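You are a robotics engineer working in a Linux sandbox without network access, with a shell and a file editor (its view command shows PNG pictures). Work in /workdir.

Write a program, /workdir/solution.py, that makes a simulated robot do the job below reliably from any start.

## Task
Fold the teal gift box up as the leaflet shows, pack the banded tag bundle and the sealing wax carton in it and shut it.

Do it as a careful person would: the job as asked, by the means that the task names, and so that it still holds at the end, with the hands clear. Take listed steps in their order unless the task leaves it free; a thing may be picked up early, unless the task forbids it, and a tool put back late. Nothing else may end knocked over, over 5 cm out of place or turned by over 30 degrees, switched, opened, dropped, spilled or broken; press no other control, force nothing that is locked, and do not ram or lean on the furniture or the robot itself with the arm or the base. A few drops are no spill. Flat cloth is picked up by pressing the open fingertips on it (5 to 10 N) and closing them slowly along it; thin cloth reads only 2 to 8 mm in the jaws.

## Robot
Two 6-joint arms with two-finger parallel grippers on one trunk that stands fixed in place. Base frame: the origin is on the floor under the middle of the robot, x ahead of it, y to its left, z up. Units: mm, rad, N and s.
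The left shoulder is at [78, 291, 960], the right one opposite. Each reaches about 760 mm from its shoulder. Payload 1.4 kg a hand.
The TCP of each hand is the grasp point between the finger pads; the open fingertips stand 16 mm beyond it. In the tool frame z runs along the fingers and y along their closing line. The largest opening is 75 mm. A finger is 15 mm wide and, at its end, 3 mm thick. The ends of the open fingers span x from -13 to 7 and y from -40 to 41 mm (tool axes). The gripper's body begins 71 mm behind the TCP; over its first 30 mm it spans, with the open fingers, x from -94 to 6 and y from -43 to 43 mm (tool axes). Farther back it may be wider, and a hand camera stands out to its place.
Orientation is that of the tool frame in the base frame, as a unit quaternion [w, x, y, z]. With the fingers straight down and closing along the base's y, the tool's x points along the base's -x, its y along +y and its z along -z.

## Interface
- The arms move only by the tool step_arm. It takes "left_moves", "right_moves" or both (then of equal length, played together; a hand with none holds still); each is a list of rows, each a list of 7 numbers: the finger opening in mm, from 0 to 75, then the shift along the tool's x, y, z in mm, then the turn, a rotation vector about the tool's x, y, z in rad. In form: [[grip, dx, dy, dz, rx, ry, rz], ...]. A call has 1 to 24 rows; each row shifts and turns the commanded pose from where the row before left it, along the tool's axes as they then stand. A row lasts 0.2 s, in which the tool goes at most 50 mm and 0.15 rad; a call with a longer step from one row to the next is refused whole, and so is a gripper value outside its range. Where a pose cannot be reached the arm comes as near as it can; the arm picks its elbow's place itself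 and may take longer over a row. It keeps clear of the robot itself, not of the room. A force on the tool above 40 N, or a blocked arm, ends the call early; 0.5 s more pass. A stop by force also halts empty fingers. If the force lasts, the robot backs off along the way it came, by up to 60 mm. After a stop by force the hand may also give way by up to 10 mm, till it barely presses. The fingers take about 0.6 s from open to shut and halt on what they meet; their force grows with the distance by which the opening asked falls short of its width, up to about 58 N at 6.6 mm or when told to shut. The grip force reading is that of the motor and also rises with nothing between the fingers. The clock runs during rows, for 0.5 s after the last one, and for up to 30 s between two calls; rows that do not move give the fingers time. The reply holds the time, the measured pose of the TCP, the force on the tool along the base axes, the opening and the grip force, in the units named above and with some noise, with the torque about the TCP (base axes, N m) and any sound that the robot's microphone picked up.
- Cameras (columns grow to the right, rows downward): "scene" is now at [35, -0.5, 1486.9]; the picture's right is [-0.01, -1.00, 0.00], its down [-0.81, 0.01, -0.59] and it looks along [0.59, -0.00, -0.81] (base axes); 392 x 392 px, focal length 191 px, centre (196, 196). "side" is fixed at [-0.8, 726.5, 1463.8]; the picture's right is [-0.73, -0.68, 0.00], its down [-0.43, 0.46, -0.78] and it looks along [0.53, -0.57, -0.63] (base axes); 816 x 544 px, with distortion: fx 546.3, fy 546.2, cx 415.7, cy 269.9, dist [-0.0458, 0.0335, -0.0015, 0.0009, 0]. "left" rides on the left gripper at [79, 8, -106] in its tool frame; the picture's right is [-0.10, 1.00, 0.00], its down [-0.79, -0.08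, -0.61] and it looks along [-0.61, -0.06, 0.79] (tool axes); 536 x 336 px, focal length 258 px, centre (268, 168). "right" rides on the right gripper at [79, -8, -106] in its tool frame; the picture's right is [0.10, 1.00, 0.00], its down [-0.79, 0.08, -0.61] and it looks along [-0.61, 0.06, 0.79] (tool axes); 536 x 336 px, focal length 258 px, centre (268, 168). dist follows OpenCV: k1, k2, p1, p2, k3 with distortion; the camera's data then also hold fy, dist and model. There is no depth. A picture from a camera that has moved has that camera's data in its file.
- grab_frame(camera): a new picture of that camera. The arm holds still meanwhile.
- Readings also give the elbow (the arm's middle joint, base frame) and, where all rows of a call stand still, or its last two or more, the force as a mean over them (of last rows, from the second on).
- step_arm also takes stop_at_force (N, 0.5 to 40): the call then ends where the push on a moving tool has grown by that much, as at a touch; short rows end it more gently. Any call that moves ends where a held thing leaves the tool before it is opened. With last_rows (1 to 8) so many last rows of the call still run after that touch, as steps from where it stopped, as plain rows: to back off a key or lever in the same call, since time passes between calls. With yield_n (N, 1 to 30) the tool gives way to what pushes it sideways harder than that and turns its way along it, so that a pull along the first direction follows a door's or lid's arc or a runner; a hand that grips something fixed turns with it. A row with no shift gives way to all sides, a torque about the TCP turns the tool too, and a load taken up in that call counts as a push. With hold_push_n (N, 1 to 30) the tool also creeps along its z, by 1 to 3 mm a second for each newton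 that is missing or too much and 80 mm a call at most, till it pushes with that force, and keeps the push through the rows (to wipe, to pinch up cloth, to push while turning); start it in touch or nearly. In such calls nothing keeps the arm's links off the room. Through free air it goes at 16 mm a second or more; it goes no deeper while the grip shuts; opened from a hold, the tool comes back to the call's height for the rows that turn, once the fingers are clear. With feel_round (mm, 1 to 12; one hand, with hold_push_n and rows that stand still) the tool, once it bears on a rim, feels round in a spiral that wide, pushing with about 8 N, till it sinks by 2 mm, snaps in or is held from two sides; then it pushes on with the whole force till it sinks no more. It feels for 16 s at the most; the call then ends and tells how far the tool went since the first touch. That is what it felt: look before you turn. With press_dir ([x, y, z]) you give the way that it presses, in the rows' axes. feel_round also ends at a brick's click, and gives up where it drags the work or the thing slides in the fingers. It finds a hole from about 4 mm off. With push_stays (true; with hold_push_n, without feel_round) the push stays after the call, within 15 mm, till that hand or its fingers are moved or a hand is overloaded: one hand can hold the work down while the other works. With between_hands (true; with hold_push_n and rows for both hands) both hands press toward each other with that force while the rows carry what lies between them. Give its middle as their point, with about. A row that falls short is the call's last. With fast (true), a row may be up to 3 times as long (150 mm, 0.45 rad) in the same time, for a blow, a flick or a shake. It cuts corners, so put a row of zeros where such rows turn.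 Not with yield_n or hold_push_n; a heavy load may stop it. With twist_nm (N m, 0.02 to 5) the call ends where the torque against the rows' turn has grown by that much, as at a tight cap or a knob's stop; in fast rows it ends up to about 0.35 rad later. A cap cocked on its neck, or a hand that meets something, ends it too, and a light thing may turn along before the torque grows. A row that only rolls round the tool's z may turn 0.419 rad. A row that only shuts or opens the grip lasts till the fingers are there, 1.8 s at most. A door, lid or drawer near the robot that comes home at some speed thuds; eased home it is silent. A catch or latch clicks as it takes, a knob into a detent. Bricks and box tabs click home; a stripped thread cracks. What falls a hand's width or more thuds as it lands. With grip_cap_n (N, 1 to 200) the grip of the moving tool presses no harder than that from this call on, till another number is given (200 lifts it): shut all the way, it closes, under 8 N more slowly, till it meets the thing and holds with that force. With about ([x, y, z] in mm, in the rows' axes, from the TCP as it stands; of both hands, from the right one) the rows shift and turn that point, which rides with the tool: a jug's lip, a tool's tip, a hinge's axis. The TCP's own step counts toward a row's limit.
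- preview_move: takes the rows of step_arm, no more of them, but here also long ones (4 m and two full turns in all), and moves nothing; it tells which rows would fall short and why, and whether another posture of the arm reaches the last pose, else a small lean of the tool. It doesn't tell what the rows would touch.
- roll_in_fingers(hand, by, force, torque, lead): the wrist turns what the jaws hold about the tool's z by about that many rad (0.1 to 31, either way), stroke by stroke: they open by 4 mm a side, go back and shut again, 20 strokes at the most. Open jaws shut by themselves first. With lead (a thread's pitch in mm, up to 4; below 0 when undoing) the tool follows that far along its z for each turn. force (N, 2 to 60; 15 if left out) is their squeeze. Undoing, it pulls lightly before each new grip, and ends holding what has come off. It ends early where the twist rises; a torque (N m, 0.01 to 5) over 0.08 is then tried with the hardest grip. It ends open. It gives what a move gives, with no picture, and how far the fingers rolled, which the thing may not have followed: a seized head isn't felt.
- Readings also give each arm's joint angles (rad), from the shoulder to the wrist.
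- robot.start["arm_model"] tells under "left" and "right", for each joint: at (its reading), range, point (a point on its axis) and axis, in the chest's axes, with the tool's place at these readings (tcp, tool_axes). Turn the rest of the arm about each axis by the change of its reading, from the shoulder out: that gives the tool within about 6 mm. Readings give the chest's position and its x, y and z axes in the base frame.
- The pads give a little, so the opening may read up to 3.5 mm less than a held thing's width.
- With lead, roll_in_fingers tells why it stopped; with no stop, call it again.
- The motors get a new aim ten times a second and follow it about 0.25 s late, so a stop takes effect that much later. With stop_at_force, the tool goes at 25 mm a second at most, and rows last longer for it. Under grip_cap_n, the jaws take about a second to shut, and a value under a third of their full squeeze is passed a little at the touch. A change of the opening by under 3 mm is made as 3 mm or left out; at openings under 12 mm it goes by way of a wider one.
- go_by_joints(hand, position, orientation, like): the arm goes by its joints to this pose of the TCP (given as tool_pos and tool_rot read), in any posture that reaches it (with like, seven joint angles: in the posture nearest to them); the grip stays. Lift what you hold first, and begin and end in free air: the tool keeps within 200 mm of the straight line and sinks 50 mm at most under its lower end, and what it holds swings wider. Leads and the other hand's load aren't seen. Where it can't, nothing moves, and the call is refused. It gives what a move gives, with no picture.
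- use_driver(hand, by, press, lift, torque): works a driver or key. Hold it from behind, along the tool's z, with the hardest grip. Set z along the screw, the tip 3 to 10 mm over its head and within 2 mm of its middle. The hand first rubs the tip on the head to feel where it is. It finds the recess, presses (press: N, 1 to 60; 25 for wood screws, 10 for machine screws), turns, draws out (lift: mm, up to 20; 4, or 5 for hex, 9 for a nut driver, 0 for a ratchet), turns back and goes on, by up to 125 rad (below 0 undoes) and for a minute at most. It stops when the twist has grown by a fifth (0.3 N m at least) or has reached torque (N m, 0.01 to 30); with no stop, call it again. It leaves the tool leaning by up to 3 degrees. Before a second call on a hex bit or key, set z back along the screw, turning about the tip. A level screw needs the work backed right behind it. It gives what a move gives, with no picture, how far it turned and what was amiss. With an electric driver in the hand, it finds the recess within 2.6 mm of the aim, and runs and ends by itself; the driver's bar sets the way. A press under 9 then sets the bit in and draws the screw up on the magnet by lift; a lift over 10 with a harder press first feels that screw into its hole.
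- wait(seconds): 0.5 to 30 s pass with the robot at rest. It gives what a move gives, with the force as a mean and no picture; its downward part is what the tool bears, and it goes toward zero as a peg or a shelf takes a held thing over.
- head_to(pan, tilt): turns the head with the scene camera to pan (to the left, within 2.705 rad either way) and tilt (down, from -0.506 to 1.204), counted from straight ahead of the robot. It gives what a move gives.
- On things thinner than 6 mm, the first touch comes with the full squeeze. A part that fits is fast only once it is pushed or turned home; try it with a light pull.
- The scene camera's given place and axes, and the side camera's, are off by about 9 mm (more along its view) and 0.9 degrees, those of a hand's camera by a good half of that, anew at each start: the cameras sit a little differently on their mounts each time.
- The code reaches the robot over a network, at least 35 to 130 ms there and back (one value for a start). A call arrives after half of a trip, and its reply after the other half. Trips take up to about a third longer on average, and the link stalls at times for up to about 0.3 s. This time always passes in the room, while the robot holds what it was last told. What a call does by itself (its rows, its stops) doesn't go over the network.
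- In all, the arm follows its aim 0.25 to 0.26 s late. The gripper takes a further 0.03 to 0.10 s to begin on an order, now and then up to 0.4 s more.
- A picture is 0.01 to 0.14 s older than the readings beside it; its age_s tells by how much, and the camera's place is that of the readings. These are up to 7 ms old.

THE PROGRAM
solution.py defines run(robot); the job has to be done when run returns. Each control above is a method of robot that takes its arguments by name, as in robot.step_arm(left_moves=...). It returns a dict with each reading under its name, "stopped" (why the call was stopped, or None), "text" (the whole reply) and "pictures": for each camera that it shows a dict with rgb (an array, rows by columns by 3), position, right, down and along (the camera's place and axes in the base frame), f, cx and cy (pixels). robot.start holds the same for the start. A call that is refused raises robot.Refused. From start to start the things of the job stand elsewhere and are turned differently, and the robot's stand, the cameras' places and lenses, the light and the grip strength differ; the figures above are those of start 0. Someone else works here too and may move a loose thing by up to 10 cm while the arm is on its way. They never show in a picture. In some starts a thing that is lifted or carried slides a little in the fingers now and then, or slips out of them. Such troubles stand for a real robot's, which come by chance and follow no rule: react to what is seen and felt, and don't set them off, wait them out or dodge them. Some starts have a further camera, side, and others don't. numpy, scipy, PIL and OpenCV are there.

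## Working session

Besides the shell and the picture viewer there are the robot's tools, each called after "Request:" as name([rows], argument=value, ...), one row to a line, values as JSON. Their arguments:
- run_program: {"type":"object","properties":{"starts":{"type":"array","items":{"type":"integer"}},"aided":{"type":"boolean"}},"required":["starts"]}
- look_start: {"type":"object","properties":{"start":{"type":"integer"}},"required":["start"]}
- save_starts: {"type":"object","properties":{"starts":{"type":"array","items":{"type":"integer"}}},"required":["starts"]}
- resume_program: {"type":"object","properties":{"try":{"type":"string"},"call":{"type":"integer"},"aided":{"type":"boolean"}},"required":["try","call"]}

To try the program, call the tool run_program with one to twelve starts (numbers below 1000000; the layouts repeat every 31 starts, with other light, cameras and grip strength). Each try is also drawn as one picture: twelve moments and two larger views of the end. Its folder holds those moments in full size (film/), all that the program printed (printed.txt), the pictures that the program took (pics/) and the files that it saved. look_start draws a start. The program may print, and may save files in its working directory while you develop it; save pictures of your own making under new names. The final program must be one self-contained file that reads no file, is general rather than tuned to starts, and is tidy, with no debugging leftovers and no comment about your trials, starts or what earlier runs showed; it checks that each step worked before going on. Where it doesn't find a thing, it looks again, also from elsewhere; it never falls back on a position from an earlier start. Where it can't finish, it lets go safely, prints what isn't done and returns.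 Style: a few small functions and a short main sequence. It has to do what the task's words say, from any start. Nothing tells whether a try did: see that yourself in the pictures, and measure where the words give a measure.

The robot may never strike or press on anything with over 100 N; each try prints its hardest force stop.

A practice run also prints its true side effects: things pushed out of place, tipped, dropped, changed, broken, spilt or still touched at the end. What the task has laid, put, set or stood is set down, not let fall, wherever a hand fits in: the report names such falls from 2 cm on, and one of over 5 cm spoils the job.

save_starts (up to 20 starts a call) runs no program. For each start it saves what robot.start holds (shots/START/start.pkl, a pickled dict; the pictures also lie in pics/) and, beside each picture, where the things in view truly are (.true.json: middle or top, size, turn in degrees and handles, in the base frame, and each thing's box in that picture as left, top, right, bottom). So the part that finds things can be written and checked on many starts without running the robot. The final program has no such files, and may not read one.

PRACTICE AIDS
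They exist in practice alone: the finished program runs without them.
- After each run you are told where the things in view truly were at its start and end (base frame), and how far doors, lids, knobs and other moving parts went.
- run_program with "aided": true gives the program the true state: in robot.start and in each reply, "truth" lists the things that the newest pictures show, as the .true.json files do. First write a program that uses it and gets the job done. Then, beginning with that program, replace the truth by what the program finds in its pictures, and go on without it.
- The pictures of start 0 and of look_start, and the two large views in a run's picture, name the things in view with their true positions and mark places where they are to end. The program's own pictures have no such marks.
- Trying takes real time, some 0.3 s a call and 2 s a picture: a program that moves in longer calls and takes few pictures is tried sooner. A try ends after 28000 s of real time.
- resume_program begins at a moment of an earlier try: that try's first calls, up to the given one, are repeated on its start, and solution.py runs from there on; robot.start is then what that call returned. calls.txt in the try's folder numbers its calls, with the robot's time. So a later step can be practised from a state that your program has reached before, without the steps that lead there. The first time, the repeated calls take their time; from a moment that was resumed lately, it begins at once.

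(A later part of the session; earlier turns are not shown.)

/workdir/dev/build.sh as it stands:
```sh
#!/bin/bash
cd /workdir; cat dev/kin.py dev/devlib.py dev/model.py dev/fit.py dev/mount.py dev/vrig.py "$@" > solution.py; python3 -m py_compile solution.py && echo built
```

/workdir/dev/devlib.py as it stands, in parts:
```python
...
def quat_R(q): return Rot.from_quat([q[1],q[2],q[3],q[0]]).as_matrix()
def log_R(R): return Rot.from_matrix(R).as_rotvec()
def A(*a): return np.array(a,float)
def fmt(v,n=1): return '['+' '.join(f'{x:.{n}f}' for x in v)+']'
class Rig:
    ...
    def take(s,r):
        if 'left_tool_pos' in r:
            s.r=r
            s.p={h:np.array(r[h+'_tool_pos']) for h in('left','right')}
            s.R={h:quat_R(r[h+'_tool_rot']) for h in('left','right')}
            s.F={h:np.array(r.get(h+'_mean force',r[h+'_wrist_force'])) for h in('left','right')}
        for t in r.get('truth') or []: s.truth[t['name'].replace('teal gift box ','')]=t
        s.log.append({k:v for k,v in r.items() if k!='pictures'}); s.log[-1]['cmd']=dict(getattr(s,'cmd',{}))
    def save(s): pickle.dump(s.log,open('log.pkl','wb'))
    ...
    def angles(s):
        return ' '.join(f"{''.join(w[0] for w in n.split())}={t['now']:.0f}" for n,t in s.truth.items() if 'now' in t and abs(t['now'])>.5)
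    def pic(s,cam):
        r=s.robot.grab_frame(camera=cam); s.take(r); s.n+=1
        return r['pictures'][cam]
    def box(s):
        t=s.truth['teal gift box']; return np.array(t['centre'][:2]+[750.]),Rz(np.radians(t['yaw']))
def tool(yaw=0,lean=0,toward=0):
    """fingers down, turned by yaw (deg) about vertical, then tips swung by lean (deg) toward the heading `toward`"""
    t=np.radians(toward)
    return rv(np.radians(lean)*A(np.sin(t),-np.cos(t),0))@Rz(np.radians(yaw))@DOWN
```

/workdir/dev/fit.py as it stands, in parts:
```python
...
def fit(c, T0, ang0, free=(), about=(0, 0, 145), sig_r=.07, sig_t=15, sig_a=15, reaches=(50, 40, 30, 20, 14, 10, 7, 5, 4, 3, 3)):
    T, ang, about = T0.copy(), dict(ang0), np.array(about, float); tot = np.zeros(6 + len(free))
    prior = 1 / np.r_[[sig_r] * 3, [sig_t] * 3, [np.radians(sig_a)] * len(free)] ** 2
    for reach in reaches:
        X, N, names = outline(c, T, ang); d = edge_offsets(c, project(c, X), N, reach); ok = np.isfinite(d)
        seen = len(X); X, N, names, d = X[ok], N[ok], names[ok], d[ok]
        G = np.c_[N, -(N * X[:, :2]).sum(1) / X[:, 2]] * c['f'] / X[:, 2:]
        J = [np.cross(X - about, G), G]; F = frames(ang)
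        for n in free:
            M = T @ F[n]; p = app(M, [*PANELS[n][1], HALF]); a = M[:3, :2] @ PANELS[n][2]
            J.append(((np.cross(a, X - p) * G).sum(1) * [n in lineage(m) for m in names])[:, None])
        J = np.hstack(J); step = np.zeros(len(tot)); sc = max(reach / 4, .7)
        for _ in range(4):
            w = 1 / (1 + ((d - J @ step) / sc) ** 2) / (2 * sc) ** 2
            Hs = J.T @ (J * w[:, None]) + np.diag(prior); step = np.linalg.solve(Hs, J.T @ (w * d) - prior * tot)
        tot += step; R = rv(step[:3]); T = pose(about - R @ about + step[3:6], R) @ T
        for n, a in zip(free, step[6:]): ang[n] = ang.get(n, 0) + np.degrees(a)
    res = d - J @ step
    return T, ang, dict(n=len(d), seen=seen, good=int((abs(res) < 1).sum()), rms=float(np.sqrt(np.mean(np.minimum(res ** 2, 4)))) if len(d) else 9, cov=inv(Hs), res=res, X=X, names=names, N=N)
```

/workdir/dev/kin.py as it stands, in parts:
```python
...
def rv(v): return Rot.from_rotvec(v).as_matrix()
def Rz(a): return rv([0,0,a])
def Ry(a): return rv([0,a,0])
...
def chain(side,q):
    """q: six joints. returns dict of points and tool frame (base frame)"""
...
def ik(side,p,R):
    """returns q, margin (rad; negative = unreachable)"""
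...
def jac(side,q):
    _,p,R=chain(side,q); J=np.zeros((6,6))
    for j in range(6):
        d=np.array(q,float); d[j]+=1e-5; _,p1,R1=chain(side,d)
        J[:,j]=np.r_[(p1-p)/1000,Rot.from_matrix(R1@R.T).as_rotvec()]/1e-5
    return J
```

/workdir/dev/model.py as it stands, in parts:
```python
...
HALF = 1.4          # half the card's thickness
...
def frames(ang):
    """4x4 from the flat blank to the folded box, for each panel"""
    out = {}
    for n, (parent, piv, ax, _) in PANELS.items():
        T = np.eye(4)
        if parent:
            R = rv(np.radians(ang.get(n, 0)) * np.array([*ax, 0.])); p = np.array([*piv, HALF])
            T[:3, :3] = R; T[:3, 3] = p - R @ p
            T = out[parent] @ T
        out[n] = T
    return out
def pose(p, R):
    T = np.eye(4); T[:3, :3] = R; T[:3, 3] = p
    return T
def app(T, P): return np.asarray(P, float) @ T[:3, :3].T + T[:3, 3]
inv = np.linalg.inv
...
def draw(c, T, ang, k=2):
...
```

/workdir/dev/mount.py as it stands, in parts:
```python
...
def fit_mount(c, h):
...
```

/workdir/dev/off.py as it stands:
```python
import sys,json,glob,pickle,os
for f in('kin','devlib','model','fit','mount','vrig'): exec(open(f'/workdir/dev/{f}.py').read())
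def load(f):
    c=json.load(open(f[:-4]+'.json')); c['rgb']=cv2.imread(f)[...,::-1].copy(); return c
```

```bash
cd /workdir; cat > dev/vrig.py <<'E'
import os
SHORT={'left side':'near','right side':'far','front wall':'front','wall top':'top','inner wall':'inner','back wall':'back','lid':'lid','lid flap':'flap',
 'left front ear':'near_front_ear','right front ear':'far_front_ear','left back ear':'near_back_ear','right back ear':'far_back_ear','left lid wing':'near_wing','right lid wing':'far_wing'}
TIP=13.5
STICK=A(4,10,8,6,6,5)/1000
KP=A(80,80,80,10,10,10)
L,R_='left','right'
def fk(h,q): return pose(*chain(h,q)[1:])
class W:
    def __init__(s,P,R,g=None,pt=(0,0,TIP),F=(0,0,0),step=42):
        s.P,s.R,s.g,s.pt,s.F,s.step=A(*P),R,g,A(*pt),A(*F),step
class V(Rig):
    """aided rig: box pose and angles from truth, hand error from vision"""
    KEYS=('M','dp','dR','B','cmd','grip','n','truth','des','slack','bias','force','cal')
    def __init__(s,robot,state=None):
        Rig.__init__(s,robot)
        if state: s.__dict__.update(pickle.load(open(state,'rb'))); s.take(robot.start); return
        s.M={h:fit_mount(robot.start['pictures'][h],h)[0] for h in(L,R_)}
        s.dp={h:np.zeros(3) for h in s.M}; s.dR={h:np.eye(3) for h in s.M}; s.cal=None
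        s.des={h:s.q(h) for h in s.M}; s.cmd={h:fk(h,s.q(h)) for h in s.M}
        s.slack={h:np.zeros(6) for h in s.M}; s.bias={h:np.zeros(6) for h in s.M}; s.force={h:np.zeros(3) for h in s.M}
        s.setB()
    def q(s,h): return ik(h,s.p[h],s.R[h])[0]
    def mark(s):
        pickle.dump({k:s.__dict__[k] for k in s.KEYS},open(f'state{s.n}.pkl','wb')); print('MARK',s.n)
    def setB(s):
        p,R=s.box(); s.B=pose(p,R)
    def ang(s): return {SHORT[n]:t['now'] for n,t in s.truth.items() if n in SHORT}
    def true(s,h,X=None):
        X=pose(s.p[h],s.R[h]) if X is None else X
        return pose(X[:3,3]+s.dp[h],s.dR[h]@X[:3,:3])
    def at(s,h,pt=(0,0,TIP)): return app(inv(s.B)@s.true(h),pt)
    def look(s,h,use=True,pt=(0,0,TIP)):
        c=s.pic(h); s.setB(); B=s.B@pose([0,0,HALF],np.eye(3))
        T,_,I=fit(c,inv(s.true(h)@s.M[h])@B,s.ang(),sig_r=.05 if not s.dp[h].any() else .012,sig_t=6 if not s.dp[h].any() else 2)
        X=B@inv(s.M[h]@T); dp=X[:3,3]-s.p[h]; dR=X[:3,:3]@s.R[h].T
        if use: s.dp[h]=dp; s.dR[h]=dR
        print(f"  look {h[0]} {I['good']}/{I['seen']} dp{fmt(dp)} sd{fmt(np.sqrt(np.diag(I['cov']))[3:6])} at{fmt(app(inv(s.B)@X,pt))}")
        cv2.imwrite(f'fit{s.n:03d}_{h}.png',draw(c,T,s.ang(),1))
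    def plan(s,h,way):
        X=inv(s.B)@s.true(h,fk(h,s.des[h])); F0=s.force[h]; out=[]
        for w in way:
            p0=app(X,w.pt); R0=X[:3,:3]; R1=R0 if w.R is None else w.R; r=log_R(R1@R0.T); F1=s.B[:3,:3]@w.F
            if w.g is not None: s.grip[h]=w.g
            tcp=np.linalg.norm(w.P-R1@w.pt-X[:3,3])
            n=max(1,int(np.ceil(max(np.linalg.norm(w.P-p0)/w.step,tcp/40,np.linalg.norm(r)/.12,np.linalg.norm(F1-F0)/3)-1e-6)))
            for i in range(1,n+1):
                Ri=rv(r*i/n)@R0; X=pose(p0+(w.P-p0)*i/n-Ri@w.pt,Ri); Y=s.B@X
                q,m=ik(h,Y[:3,3]-s.dp[h],s.dR[h].T@Y[:3,:3])
                if m<0: print('   UNREACHABLE',h,fmt(w.P,0),fmt(q,2))
                F=F0+(F1-F0)*i/n; s.slack[h]=np.clip(s.slack[h]+(q-s.des[h])/.002,-1,1); s.des[h]=q
                tau=jac(h,q).T@np.r_[F,np.cross(Y[:3,:3]@w.pt/1000,F)]
                C=fk(h,q+STICK*s.slack[h]+s.bias[h]+tau/KP); D=inv(s.cmd[h])@C
                k=int(max(np.linalg.norm(D[:3,3])/49,np.linalg.norm(log_R(D[:3,:3]))/.148))+1
                for j in range(k,0,-1):
                    D=inv(s.cmd[h])@C; t=np.round(D[:3,3]/j,1); a=np.round(log_R(D[:3,:3])/j,3)
                    s.cmd[h]=s.cmd[h]@pose(t,rv(a)); out.append([float(s.grip[h]),*map(float,t),*map(float,a)])
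            F0=F1
        s.force[h]=F0
        return out
    def go(s,left=None,right=None,tag='',free=False,**kw):
        ways={h:w if isinstance(w,list) else [w] for h,w in((L,left),(R_,right)) if w}
        q0={h:s.q(h) for h in ways}
        m={h:s.plan(h,w) for h,w in ways.items()}; n=max(map(len,m.values()))
        for h in m: m[h]+=[[float(s.grip[h]),0,0,0,0,0,0]]*(n-len(m[h]))
        for i in range(0,n,24):
            r=s.robot.step_arm(**{h+'_moves':v[i:i+24] for h,v in m.items()},**kw); s.take(r); s.n+=1
            if r['stopped']: print('   STOP',r['stopped']); break
        for h,w in ways.items():
            e=s.des[h]-s.q(h)
            if free: s.bias[h]+=.7*e*(abs(s.q(h)-q0[h])>.004)
            if tag is not None: print(f"{s.n} {r['time']:.0f}s {tag} {h[0]} at{fmt(s.at(h,w[-1].pt))} e{fmt(s.at(h,w[-1].pt)-w[-1].P)} F{fmt(s.B[:3,:3].T@s.F[h],0)} g{r[h+'_gripper_width']:.0f}",s.angles(),*[f'{k}:{v}' for k,v in r.items() if 'sound' in k or 'hear' in k])
        return r
E
cat > dev/e4.py <<'E'
def run(robot):
    g=V(robot); t=time.time()
    try: main(g)
    finally: g.save(); print('real',time.time()-t)
def main(g):
    RH=tool(50,20,50); RL=tool(-90,20,0); pad=(0,-37.5,TIP); v=45
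    g.go(W((-160,v,100),RL,75,pad),W((60,-55,100),RH,0),free=True)
    g.look(L);g.look(R_)
    g.go(W((-153,v,20),RL,75,pad),W((60,-55,20),RH,0),free=True)
    g.look(L,pt=pad);g.look(R_)
    g.go(W((-152,v,5),RL,75,pad),W((60,-55,8),RH,0),free=True)
    for F in((0,0,-3),(0,0,-10),(4,0,-10),(0,4,-10),(0,0,-8)):
        g.go(right=W((60,-55,3),RH,0,F=F,step=10),tag=f'hold{F}')
    g.go(W((-151,v,0),RL,75,pad,F=(0,0,-1),step=5))
    g.mark()
    g.go(W((-145,v,0),RL,75,pad,F=(4,0,-1),step=3)); g.look(L,False,pad)
    def arc(a,f=4):
        a=np.radians(a); return W((-94-51*np.cos(a),v,51*np.sin(a)-.5),RL,75,pad,F=(f*np.cos(a),0,-f*np.sin(a)*.5),step=4)
    g.go([arc(5),arc(10),arc(15)]); g.look(L,False,pad)
    g.go([arc(25,3),arc(35,2)]); g.look(L,False,pad)
    g.mark()
    for u in(-110,-96,-130,-80,-125,-65,-120):
        g.go(W((u,v,25),RL,75,pad,step=10),tag=f'u{u}')
    g.pic('side');g.look(L,False,pad)
    g.take(g.robot.wait(seconds=3)); print(g.angles())
E
dev/build.sh dev/e4.py
```

```text
built
```

Request:
run_program(starts=[29], aided=true)

```text
start 29: the program ran to its end; ended at 33 s after 29 calls; force stops 0; side effects: gift box is still touched; picture: runs/008_start29/film.png
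truly, at the start (base frame, mm): teal gift box middle [431.0, 63.0, 751.0], turned 7.0 degrees; banded tag bundle middle [380.0, -225.0, 764.0], turned -121.0 degrees; teal gift box inside top [430.0, 65.0, 753.0], turned 7.0 degrees; sealing wax carton middle [463.0, -281.0, 764.0], turned -128.0 degrees; small order board middle [422.0, -253.0, 753.0], turned -124.0 degrees; teal gift box lid flap middle [391.0, 383.0, 751.0], turned to 0.0 degrees (shut 90.0, open 0.0); teal gift box left front ear middle [326.0, -63.0, 751.0], turned to -0.0 degrees (shut 90.0, open 0.0); teal gift box inner wall middle [451.0, -105.0, 751.0], turned to 0.0 degrees (shut 90.0, open 0.0); teal gift box wall top middle [448.0, -77.0, 751.0], turned to -0.0 degrees (shut 90.0, open 0.0); teal gift box left lid wing middle [295.0, 271.0, 751.0], turned to 0.0 degrees (shut 90.0, open 0.0); teal gift box front wall middle [444.0, -48.0, 751.0], turned to -0.0 degrees (shut 90.0, open 0.0); teal gift box lid middle [404.0, 281.0, 751.0], turned to 0.0 degrees (shut 90.0, open 0.0); teal gift box left side middle [312.0, 49.0, 751.0], turned to 0.0 degrees (shut 90.0, open 0.0); teal gift box right lid wing middle [512.0, 298.0, 751.0], turned to 0.0 degrees (shut 90.0, open 0.0); teal gift box left back ear middle [298.0, 160.0, 751.0], turned to 0.0 degrees (shut 90.0, open 0.0); teal gift box right front ear middle [563.0, -34.0, 751.0], turned to -0.0 degrees (shut 90.0, open 0.0)
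truly, at the end (base frame, mm): teal gift box middle [437.0, 68.0, 751.0], turned 4.0 degrees; banded tag bundle middle [380.0, -225.0, 764.0], turned -121.0 degrees; teal gift box inside top [437.0, 70.0, 753.0], turned 4.0 degrees; sealing wax carton middle [463.0, -281.0, 764.0], turned -128.0 degrees; teal gift box left side middle [317.0, 60.0, 752.0], turned to 1.1 degrees (shut 90.0, open 0.0); teal gift box front wall middle [444.0, -44.0, 752.0], turned to 0.0 degrees (shut 90.0, open 0.0); teal gift box right front ear middle [563.0, -37.0, 752.0], turned to 0.0 degrees (shut 90.0, open 0.0); teal gift box left back ear middle [310.0, 172.0, 752.0], turned to 0.0 degrees (shut 90.0, open 0.0); teal gift box right side middle [556.0, 76.0, 752.0], turned to 0.0 degrees (shut 90.0, open 0.0); teal gift box wall top middle [446.0, -73.0, 752.0], turned to -0.0 degrees (shut 90.0, open 0.0); teal gift box back wall middle [429.0, 180.0, 751.0], turned to -0.0 degrees (shut 90.0, open 0.0); teal gift box inner wall middle [448.0, -101.0, 752.0], turned to -0.0 degrees (shut 90.0, open 0.0); teal gift box left front ear middle [325.0, -52.0, 752.0], turned to 0.0 degrees (shut 90.0, open 0.0); teal gift box right back ear middle [549.0, 187.0, 752.0], turned to 0.0 degrees (shut 90.0, open 0.0); teal gift box left lid wing middle [313.0, 283.0, 752.0], turned to 0.0 degrees (shut 90.0, open 0.0); teal gift box lid middle [422.0, 287.0, 751.0], turned to -0.0 degrees (shut 90.0, open 0.0)
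truly, parts that move: teal gift box lid flap turns from 90 (shut) to 0 (open) degrees: 0 at the start, 0 to 0 on the way, 0 at the end; teal gift box left front ear turns from 90 (shut) to 0 (open) degrees: -0 at the start, -0 to -0 on the way, 0 at the end; teal gift box inner wall turns from 90 (shut) to 0 (open) degrees: 0 at the start, 0 to 0 on the way, -0 at the end; teal gift box wall top turns from 90 (shut) to 0 (open) degrees: -0 at the start, -0 to -0 on the way, -0 at the end; teal gift box left lid wing turns from 90 (shut) to 0 (open) degrees: 0 at the start, 0 to 0 on the way, 0 at the end; teal gift box front wall turns from 90 (shut) to 0 (open) degrees: -0 at the start, -0 to -0 on the way, 0 at the end; teal gift box lid turns from 90 (shut) to 0 (open) degrees: 0 at the start, 0 to 0 on the way, -0 at the end; teal gift box left side turns from 90 (shut) to 0 (open) degrees: 0 at the start, 0 to 1.1 on the way, 1.1 at the end
1 3s  l at[-161.2 44.2 99.9] e[-1.2 -0.8 -0.1] F[-1 5 -1] g75 
1 3s  r at[56.9 -55.8 101.8] e[-3.1 -0.8 1.8] F[-5 -3 0] g0 
  look l 144/185 dp[-4.7 3.7 -4.1] sd[0.8 1.6 2.1] at[-130.7 48.0 108.3]
  look r 144/160 dp[1.0 4.8 2.4] sd[1.3 1.3 3.1] at[59.3 -51.3 104.4]
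4 5s  l at[-153.5 44.6 20.1] e[-0.5 -0.4 0.1] F[0 -0 2] g75 
4 5s  r at[61.1 -54.6 18.7] e[1.1 0.4 -1.3] F[-10 -4 1] g0 
  look l 87/176 dp[-3.1 4.5 -5.2] sd[0.4 1.2 1.3] at[-151.8 45.2 19.0]
  look r 103/164 dp[0.1 8.7 1.1] sd[1.0 0.6 0.9] at[60.6 -50.6 17.4]
7 6s  l at[-153.4 46.6 3.8] e[-1.4 1.6 -1.2] F[-1 3 5] g75 
7 6s  r at[61.9 -54.3 9.3] e[1.9 0.7 1.3] F[1 1 2] g0 
8 7s hold(0, 0, -3) r at[60.8 -54.6 6.9] e[0.8 0.4 3.9] F[5 3 6] g0 
9 8s hold(0, 0, -10) r at[59.8 -55.3 5.6] e[-0.2 -0.3 2.6] F[-0 1 13] g0 
10 10s hold(4, 0, -10) r at[61.7 -55.5 5.6] e[1.7 -0.5 2.6] F[1 3 13] g0 
11 11s hold(0, 4, -10) r at[57.9 -50.9 5.7] e[-2.1 4.1 2.7] F[-3 -3 13] g0 
12 12s hold(0, 0, -8) r at[59.9 -55.2 5.6] e[-0.1 -0.2 2.6] F[-6 -3 10] g0 
13 13s  l at[-152.7 47.5 3.6] e[-1.7 2.5 3.6] F[-3 4 6] g75 
MARK 13
14 14s  l at[-141.0 43.1 4.0] e[4.0 -1.9 4.0] F[-6 4 4] g75 
  look l 71/174 dp[-4.7 4.4 -5.5] sd[0.4 1.3 1.3] at[-145.6 39.0 3.6]
16 16s  l at[-126.6 38.7 17.9] e[16.6 -6.3 5.2] F[-1 1 -3] g75 ls=1
  look l 91/185 dp[-3.8 4.5 -5.6] sd[0.4 1.0 1.3] at[-132.8 31.7 17.5]
18 18s  l at[-126.1 41.9 31.6] e[9.6 -3.1 2.9] F[-3 2 -2] g75 ls=1
  look l 102/187 dp[-3.6 4.0 -4.5] sd[0.5 1.0 1.3] at[-126.6 41.5 32.2]
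MARK 19
20 20s u-110 l at[-108.0 43.5 25.9] e[2.0 -1.5 0.9] F[-2 1 1] g75 ls=1
21 21s u-96 l at[-94.5 44.6 26.5] e[1.5 -0.4 1.5] F[0 -1 0] g75 ls=1
22 22s u-130 l at[-129.1 45.1 24.8] e[0.9 0.1 -0.2] F[2 -3 -1] g75 ls=1
23 24s u-80 l at[-78.6 44.9 26.0] e[1.4 -0.1 1.0] F[-4 4 0] g75 ls=1
24 26s u-125 l at[-124.9 45.4 24.9] e[0.1 0.4 -0.1] F[3 -5 -2] g75 ls=1
25 27s u-65 l at[-64.2 45.1 25.8] e[0.8 0.1 0.8] F[-2 2 1] g75 ls=1
26 29s u-120 l at[-119.3 44.8 24.8] e[0.7 -0.2 -0.2] F[3 -3 -3] g75 ls=1
  look l 93/189 dp[-2.9 4.5 -5.5] sd[0.5 1.0 1.3] at[-119.0 44.6 24.3]
ls=1
real 167.77795934677124
```

```bash
cd /workdir; sed -i 's/^TIP=13.5/TIP=16/' dev/vrig.py; sed -i 's/p = np.array(\[\*piv, HALF\])/p = np.array([*piv, 0.])/' dev/model.py; sed -i 's/app(M, \[\*PANELS\[n\]\[1\], HALF\])/app(M, [*PANELS[n][1], 0])/' dev/fit.py
cat > dev/e5.py <<'E'
def run(robot):
    g=V(robot); t=time.time()
    try: main(g)
    finally: g.save(); print('real',time.time()-t)
def main(g):
    RH=tool(20,0,50); RL=tool(-90,20,0); pad=(0,-37.5,TIP); v=10; H=(60,-25)
    g.go(W((-160,v+60,100),RL,75,pad),W((*H,100),RH,75),free=True)
    g.look(L);g.look(R_)
    g.go(W((-153,v,20),RL,75,pad),W((*H,20),RH,75),free=True)
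    g.look(L,pt=pad);g.look(R_)
    g.go(W((-150,v,5),RL,75,pad),W((*H,8),RH,75),free=True)
    g.go(W((-149,v,1),RL,75,pad,F=(0,0,-1),step=5),W((*H,3),RH,75,F=(0,0,-15),step=10))
    g.mark()
    g.go(W((-145,v,1),RL,75,pad,F=(6,0,-1),step=3)); g.look(L,False,pad)
    def arc(a,f=6):
        a=np.radians(a); return W((-94-51*np.cos(a),v,51*np.sin(a)+1),RL,75,pad,F=(f*np.cos(a),0,-f*np.sin(a)),step=2)
    for a in(1,3,6,10,15,25): g.go([arc(a)],tag=f'a{a}')
    g.look(L,False,pad)
    g.go([arc(35,2)]); g.look(L,False,pad)
    g.mark()
    for u in(-110,-96,-130,-80,-125,-65,-120):
        g.go(W((u,v,28),RL,75,pad,step=10),tag=f'u{u}')
    g.pic('side');g.look(L,False,pad)
    g.take(g.robot.wait(seconds=3)); print(g.angles())
E
dev/build.sh dev/e5.py
cat > dev/body.py <<'E'
def hand_spheres(g):
    S=[]
    for sg in(-1,1):
        for z,x0,t in((14,-6,3),(8,-11,4),(0,-18,5),(-10,-25,7),(-22,-33,10),(-35,-42,16),(-48,-52,20),(-62,-60,20)):
            r=t/2+.5
            for x in np.linspace(x0+r,7.5-r,max(2,int((7-x0)/max(t,6))+1)): S.append((x,sg*(g/2+t/2),z,r))
    S+=[(x,y,-86,17) for x in(-79,-56,-33,-10) for y in(-28,0,28)]
    S+=[(-44,0,z,33) for z in(-115,-140,-166)]+[(x,0,-115,9) for x in range(0,80,15)]+[(88,0,-117,22)]
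    return np.array(S,float)
def arm_spheres(h,T,g):
    q,m=ik(h,T[:3,3],T[:3,:3]); P,_,_=chain(h,q); S=hand_spheres(g)
    out=[np.c_[app(T,S[:,:3]),S[:,3]]]
    s=1 if h=='left' else -1; Rf=Rz(-s*q[0])@Ry(q[1]+q[2]); Rw=Rf@Ry(q[3]); e2=P[1]+Rf@[-60,0,30]
    out.append([[*(P[0]+(P[1]-P[0])*t),38] for t in np.linspace(0,1,7)]+[[*(e2+(P[2]-e2)*t),36] for t in np.linspace(0,1,7)]+[[*P[2],42],[*(P[3]+Rw@[-40,0,0]),36]])
    return np.vstack(out),m
def gap(a,b): return (np.linalg.norm(a[:,None,:3]-b[None,:,:3],axis=2)-a[:,None,3]-b[None,:,3]).min()
def wpose(B,P,R,pt=(0,0,16)): return B@pose(A(*P)-R@A(*pt),R)
E
sed -i "s/'mount','vrig')/'mount','vrig','body')/" dev/off.py; cd dev; python3 - <<'E'
from off import *
B=pose([431,63,750],Rz(np.radians(7)))
for RH in(tool(20,0,50),tool(20,15,50),tool(90,15,90),tool(0,15,90),tool(60,15,120)):
  b,mb=arm_spheres('right',wpose(B,(60,-25,3),RH),75)
  print(round(mb,2),[round(gap(arm_spheres('left',wpose(B,(u,10,z),tool(-90,20,0),(0,-37.5,16)),75)[0],b)) for u,z in((-150,0),(-110,28),(-65,28))])
E
```

```text
built
-0.63 [36, 5, -18]
-0.0 [35, 14, -4]
-0.08 [37, 15, -5]
-0.28 [45, 3, -19]
-0.59 [43, 21, 0]
```

```bash
cd /workdir/dev; python3 - <<'E'
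from off import *
B=pose([431,63,750],Rz(np.radians(7)))
for RH in(tool(45,25,45),tool(60,30,60),tool(70,30,70),tool(80,35,80)):
  b,mb=arm_spheres('right',wpose(B,(60,-25,3),RH),75)
  print(round(mb,2),ik('right',*[wpose(B,(60,-25,100),RH)[:3,k] for k in(3,slice(0,3))])[1].round(2),[round(gap(arm_spheres('left',wpose(B,(u,10,z),tool(-90,20,0),(0,-37.5,16)),75)[0],b)) for u,z in((-150,0),(-110,28),(-65,28))])
E
cd ..; sed -i 's/RH=tool(20,0,50)/RH=tool(70,30,70)/' dev/e5.py; dev/build.sh dev/e5.py
```

```text
0.46 0.27 [67, 35, -8]
0.59 0.41 [72, 37, -2]
0.5 0.31 [75, 42, -1]
0.51 0.34 [81, 44, 0]
built
```

Request:
run_program(starts=[29], aided=true)

```text
start 29: the program ran to its end; ended at 32 s after 29 calls; force stops 0; side effects: gift box is still touched; picture: runs/009_start29/film.png
truly, at the start (base frame, mm): teal gift box middle [431.0, 63.0, 751.0], turned 7.0 degrees; banded tag bundle middle [380.0, -225.0, 764.0], turned -121.0 degrees; teal gift box inside top [430.0, 65.0, 753.0], turned 7.0 degrees; sealing wax carton middle [463.0, -281.0, 764.0], turned -128.0 degrees; small order board middle [422.0, -253.0, 753.0], turned -124.0 degrees; teal gift box lid flap middle [391.0, 383.0, 751.0], turned to 0.0 degrees (shut 90.0, open 0.0); teal gift box left front ear middle [326.0, -63.0, 751.0], turned to -0.0 degrees (shut 90.0, open 0.0); teal gift box inner wall middle [451.0, -105.0, 751.0], turned to 0.0 degrees (shut 90.0, open 0.0); teal gift box wall top middle [448.0, -77.0, 751.0], turned to -0.0 degrees (shut 90.0, open 0.0); teal gift box left lid wing middle [295.0, 271.0, 751.0], turned to 0.0 degrees (shut 90.0, open 0.0); teal gift box front wall middle [444.0, -48.0, 751.0], turned to -0.0 degrees (shut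 90.0, open 0.0); teal gift box lid middle [404.0, 281.0, 751.0], turned to 0.0 degrees (shut 90.0, open 0.0); teal gift box left side middle [312.0, 49.0, 751.0], turned to 0.0 degrees (shut 90.0, open 0.0); teal gift box right lid wing middle [512.0, 298.0, 751.0], turned to 0.0 degrees (shut 90.0, open 0.0); teal gift box left back ear middle [298.0, 160.0, 751.0], turned to 0.0 degrees (shut 90.0, open 0.0); teal gift box right front ear middle [563.0, -34.0, 751.0], turned to -0.0 degrees (shut 90.0, open 0.0)
truly, at the end (base frame, mm): teal gift box middle [431.0, 64.0, 751.0], turned 7.0 degrees; banded tag bundle middle [380.0, -225.0, 764.0], turned -121.0 degrees; teal gift box inside top [431.0, 65.0, 753.0], turned 7.0 degrees; sealing wax carton middle [463.0, -281.0, 764.0], turned -128.0 degrees; teal gift box left side middle [312.0, 49.0, 751.0], turned to -0.0 degrees (shut 90.0, open 0.0); teal gift box right side middle [550.0, 78.0, 752.0], turned to 0.0 degrees (shut 90.0, open 0.0); teal gift box front wall middle [445.0, -48.0, 752.0], turned to 0.0 degrees (shut 90.0, open 0.0); teal gift box right front ear middle [563.0, -34.0, 752.0], turned to 0.0 degrees (shut 90.0, open 0.0); teal gift box left back ear middle [299.0, 160.0, 752.0], turned to 0.0 degrees (shut 90.0, open 0.0); teal gift box wall top middle [448.0, -77.0, 752.0], turned to -0.0 degrees (shut 90.0, open 0.0); teal gift box left front ear middle [326.0, -63.0, 752.0], turned to 0.0 degrees (shut 90.0, open 0.0); teal gift box inner wall middle [452.0, -105.0, 752.0], turned to -0.0 degrees (shut 90.0, open 0.0); teal gift box back wall middle [417.0, 175.0, 751.0], turned to 0.0 degrees (shut 90.0, open 0.0); teal gift box right back ear middle [536.0, 189.0, 752.0],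 turned to 0.0 degrees (shut 90.0, open 0.0); teal gift box left lid wing middle [295.0, 271.0, 752.0], turned to -0.0 degrees (shut 90.0, open 0.0); teal gift box lid middle [404.0, 281.0, 752.0], turned to -0.0 degrees (shut 90.0, open 0.0)
truly, parts that move: teal gift box lid flap turns from 90 (shut) to 0 (open) degrees: 0 at the start, 0 to 0 on the way, 0 at the end; teal gift box left front ear turns from 90 (shut) to 0 (open) degrees: -0 at the start, -0 to -0 on the way, 0 at the end; teal gift box inner wall turns from 90 (shut) to 0 (open) degrees: 0 at the start, 0 to 0 on the way, -0 at the end; teal gift box wall top turns from 90 (shut) to 0 (open) degrees: -0 at the start, -0 to -0 on the way, -0 at the end; teal gift box left lid wing turns from 90 (shut) to 0 (open) degrees: 0 at the start, 0 to 0 on the way, -0 at the end; teal gift box front wall turns from 90 (shut) to 0 (open) degrees: -0 at the start, -0 to -0 on the way, 0 at the end; teal gift box lid turns from 90 (shut) to 0 (open) degrees: 0 at the start, 0 to 0 on the way, -0 at the end; teal gift box left side turns from 90 (shut) to 0 (open) degrees: 0 at the start, 0 to 0 on the way, -0 at the end
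1 3s  l at[-161.7 69.9 99.6] e[-1.7 -0.1 -0.4] F[-1 3 -0] g75 
1 3s  r at[58.7 -25.0 101.9] e[-1.3 -0.0 1.9] F[-6 -4 -0] g75 
  look l 154/196 dp[-5.1 2.0 -4.4] sd[0.8 1.6 2.3] at[-131.7 71.9 107.6]
  look r 161/182 dp[1.4 5.2 2.3] sd[0.9 0.8 1.1] at[61.6 -20.1 104.4]
4 5s  l at[-151.5 8.3 20.5] e[1.5 -1.7 0.5] F[-1 6 2] g75 
4 5s  r at[61.1 -25.0 19.9] e[1.1 -0.0 -0.1] F[2 2 1] g75 
  look l 93/163 dp[-2.2 4.2 -6.0] sd[0.4 1.1 1.3] at[-148.5 10.3 19.0]
  look r 135/187 dp[0.3 5.6 1.3] sd[1.0 0.6 1.2] at[60.0 -24.5 18.9]
7 6s  l at[-150.8 10.8 3.7] e[-0.8 0.8 -1.3] F[1 0 2] g75 
7 6s  r at[59.7 -25.2 7.2] e[-0.3 -0.2 -0.8] F[2 2 0] g75 
8 8s  l at[-150.2 13.3 0.9] e[-1.2 3.3 -0.1] F[-1 2 3] g75 
8 8s  r at[57.7 -27.6 2.6] e[-2.3 -2.6 -0.4] F[-3 -1 17] g75 
MARK 8
9 9s  l at[-117.4 5.2 9.0] e[27.6 -4.8 8.0] F[-1 4 1] g75 
  look l 77/173 dp[-2.7 3.6 -6.1] sd[0.5 1.1 1.4] at[-118.0 4.7 8.9]
11 10s a1 l at[-113.9 2.2 11.8] e[31.1 -7.8 9.9] F[0 0 -2] g75 
12 11s a3 l at[-114.1 2.6 12.6] e[30.9 -7.4 9.0] F[-0 -0 -2] g75 
13 12s a6 l at[-113.6 1.8 15.6] e[31.1 -8.2 9.3] F[0 -1 -3] g75 
14 13s a10 l at[-114.0 3.6 18.0] e[30.3 -6.4 8.2] F[0 -1 -1] g75 
15 14s a15 l at[-114.8 5.0 20.9] e[28.4 -5.0 6.7] F[-0 0 -2] g75 
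16 16s a25 l at[-115.2 6.1 25.7] e[25.1 -3.9 3.2] F[0 -1 -2] g75 
  look l 87/173 dp[-3.5 3.7 -6.2] sd[0.6 1.1 1.4] at[-116.5 6.0 25.5]
18 18s  l at[-123.6 9.1 29.9] e[12.2 -0.9 -0.4] F[0 0 -2] g75 
  look l 89/173 dp[-3.6 3.9 -6.2] sd[0.6 1.1 1.4] at[-125.1 9.2 29.7]
MARK 19
20 19s u-110 l at[-104.3 8.7 27.4] e[5.7 -1.3 -0.6] F[-1 3 -0] g75 
21 20s u-96 l at[-93.1 10.3 28.4] e[2.9 0.3 0.4] F[-3 3 1] g75 
22 22s u-130 l at[-127.3 8.6 26.3] e[2.7 -1.4 -1.7] F[3 -3 -3] g75 
23 23s u-80 l at[-93.7 9.7 29.1] e[-13.7 -0.3 1.1] F[-1 1 0] g75 
24 25s u-125 l at[-139.4 8.8 25.9] e[-14.4 -1.2 -2.1] F[3 -3 -1] g75 
25 26s u-65 l at[-93.6 9.4 28.7] e[-28.6 -0.6 0.7] F[-2 3 1] g75 
26 28s u-120 l at[-148.0 7.5 26.0] e[-28.0 -2.5 -2.0] F[2 -3 -1] g75 
  look l 97/166 dp[-3.1 4.6 -6.1] sd[0.5 1.0 1.5] at[-149.0 8.1 26.0]

real 128.7305669784546
```

```bash
cd /workdir/dev; python3 - <<'E'
from off import *
log=pickle.load(open('/workdir/runs/009_start29/log.pkl','rb'))
base=set(log[1])
for i,l in enumerate(log):
    x={k:l[k] for k in l if k not in base and k!='taken'}
    if x or l['stopped']: print(i,x,l['stopped'])
l=log[23]
T={h:pose(l[h+'_tool_pos'],quat_R(l[h+'_tool_rot'])) for h in('left','right')}
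a,b=[arm_spheres(h,T[h],75)[0] for h in T]
D=np.linalg.norm(a[:,None,:3]-b[None,:,:3],axis=2)-a[:,None,3]-b[None,:,3]; i,j=np.unravel_index(D.argmin(),D.shape)
print(D.min(),app(inv(T['left']),a[i,:3]),app(inv(T['right']),b[j,:3]))
E
```

```text
0 {'arm_model': {'left': {'at': [-0.45344, 0.10507, 0.0, 1.58249, 1.44967, 1.57987, -0.44995], 'range': [[-2.58309, 3.01942], [-1.53589, 2.05949], [0.0, 0.0], [0.03491, 3.05433], [-1.53589, 1.53589], [0.03491, 3.10669], [-2.05949, 2.05949]], 'point': [[60.0, 300.0, -40.9], [78.0, 308.7, 0.0], [78.0, 308.7, 0.0], [102.9, 320.9, 262.5], [327.9, 430.5, 293.6], [363.7, 448.0, 219.8], [328.2, 431.0, 184.3]], 'axis': [[0.0, 0.0, -1.0], [-0.4381, 0.8989, 0.0], [0.0, 0.0, 0.0], [-0.4381, 0.8989, 0.0], [-0.4381, 0.8989, 0.0], [0.8989, 0.4381, 0.0044], [0.0, -0.0101, 1.0]], 'slides': [False, False, False, False, False, False, False], 'tcp': [284.2, 432.2, 53.3], 'tool_axes': [[-1.0, -0.0035, 0.0], [-0.0035, 0.9999, 0.0101], [0.0, 0.0101, -1.0]]}, 'right': {'at': [0.2529, 0.19408, 0.0, 1.55352, 1.39574, 1.56608, 0.25412], 'range': [[-2.58309, 3.01942], [-1.53589, 2.05949], [0.0, 0.0], [0.03491, 3.05433], [-1.53589, 1.53589], [0.03491, 3.10669], [-2.05949, 2.05949]], 'point': [[60.0, -300.0, -40.9], [79.4, -295.0, 0.0], [79.4, -295.0, 0.0], [128.7, -282.2, 259.0], [372.4, -219.2, 275.0], [410.5, -209.4, 200.9], [372.2, -219.1, 165.7]], 'axis': [[0.0, 0.0, 1.0], [-0.2503, 0.9682, 0.0], [0.0, 0.0, 0.0], [-0.2503, 0.9682, 0.0], [-0.2503, 0.9682, 0.0], [-0.9682, -0.2503, 0.0018], [-0.0029, 0.0041, -1.0]], 'slides': [False, False, False, False, False, False, False], 'tcp': [327.8, -218.6, 34.8], 'tool_axes': [[-1.0, 0.0012, 0.003], [0.0013, 1.0, 0.004], [-0.0029, 0.0041, -1.0]]}}} None
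23 {'left hand out of reach, approached as far as the arm can': 'row 4 (row 4: the arm would meet the other arm; short by 6.0 mm and 0.0 rad)'} None
25 {'left hand out of reach, approached as far as the arm can': 'row 5 (row 5: the arm would meet the other arm; short by 5.0 mm and 0.0 rad)'} None
29 {'left_mean force': [1.97, -2.57, -1.28], 'right_mean force': [-2.34, -0.5, 17.33]} None
29.980816297055448 [-15.  40.   0.] [-22.25  47.5  -48.  ]
```

```bash
cd /workdir
python3 - <<'E'
s=open('/workdir/dev/vrig.py').read()
s=s.replace("""            if r['stopped']: print('   STOP',r['stopped']); break
        for h,w in ways.items():
            e=s.des[h]-s.q(h)
""","""            if r['stopped']: print('   STOP',r['stopped']); break
        for h,w in ways.items():
            short=[v for k,v in r.items() if k.startswith(h+' hand')]
            if short or r['stopped']:
                print('   SHORT',h,short); s.des[h]=s.q(h); s.force[h]=np.zeros(3); s.cmd[h]=fk(h,s.des[h]+STICK*s.slack[h]+s.bias[h])
            e=s.des[h]-s.q(h)
""")
s+='''
def variant(): return int(os.getcwd().split('start')[-1].split('_')[0])//31
'''
open('/workdir/dev/vrig.py','w').write(s)
E
cat > dev/e6.py <<'E'
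def run(robot):
    g=V(robot); t=time.time()
    try: main(g)
    finally: g.save(); print('real',time.time()-t)
def main(g):
    lean,f=[(10,5),(20,5),(30,7)][variant()]
    RH=tool(70,30,70); RL=tool(-90,lean,0); pad=(0,-37.5,TIP); v=10; H=(70,-25); z0=3*np.sin(np.radians(lean))
    g.go(W((-160,v+60,100),RL,75,pad),W((*H,100),RH,75),free=True,tag=None)
    g.look(L);g.look(R_)
    g.go(W((-153,v,20),RL,75,pad),W((*H,20),RH,75),free=True,tag=None)
    g.look(L,pt=pad)
    g.go(W((-149,v,5),RL,75,pad),W((*H,8),RH,75),free=True,tag=None)
    g.go(W((-148,v,z0-1.5),RL,75,pad,step=5),W((*H,3),RH,75,F=(0,0,-15),step=10))
    g.mark()
    g.go(W((-132,v,z0-1.5),RL,75,pad,step=4))
    def arc(a,f=f):
        a=np.radians(a); return W((-94-51*np.cos(a),v,51*np.sin(a)+z0),RL,75,pad,F=(f*np.cos(a),0,-f*np.sin(a)),step=3)
    for a in(0,3,8,15,25): g.go([arc(a)],tag=f'a{a}')
    g.go([arc(35,2)]); g.look(L,False,pad)
    g.mark()
    pad=(0,-20,TIP)
    for u in(-110,-130,-96,-130,-80,-125,-65,-120):
        g.go(W((u,v,28),RL,40,pad,step=10),tag=f'u{u}')
    g.pic('side');g.look(L,False,pad)
    g.take(g.robot.wait(seconds=3)); print(g.angles())
E
dev/build.sh dev/e6.py
```

```text
built
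```

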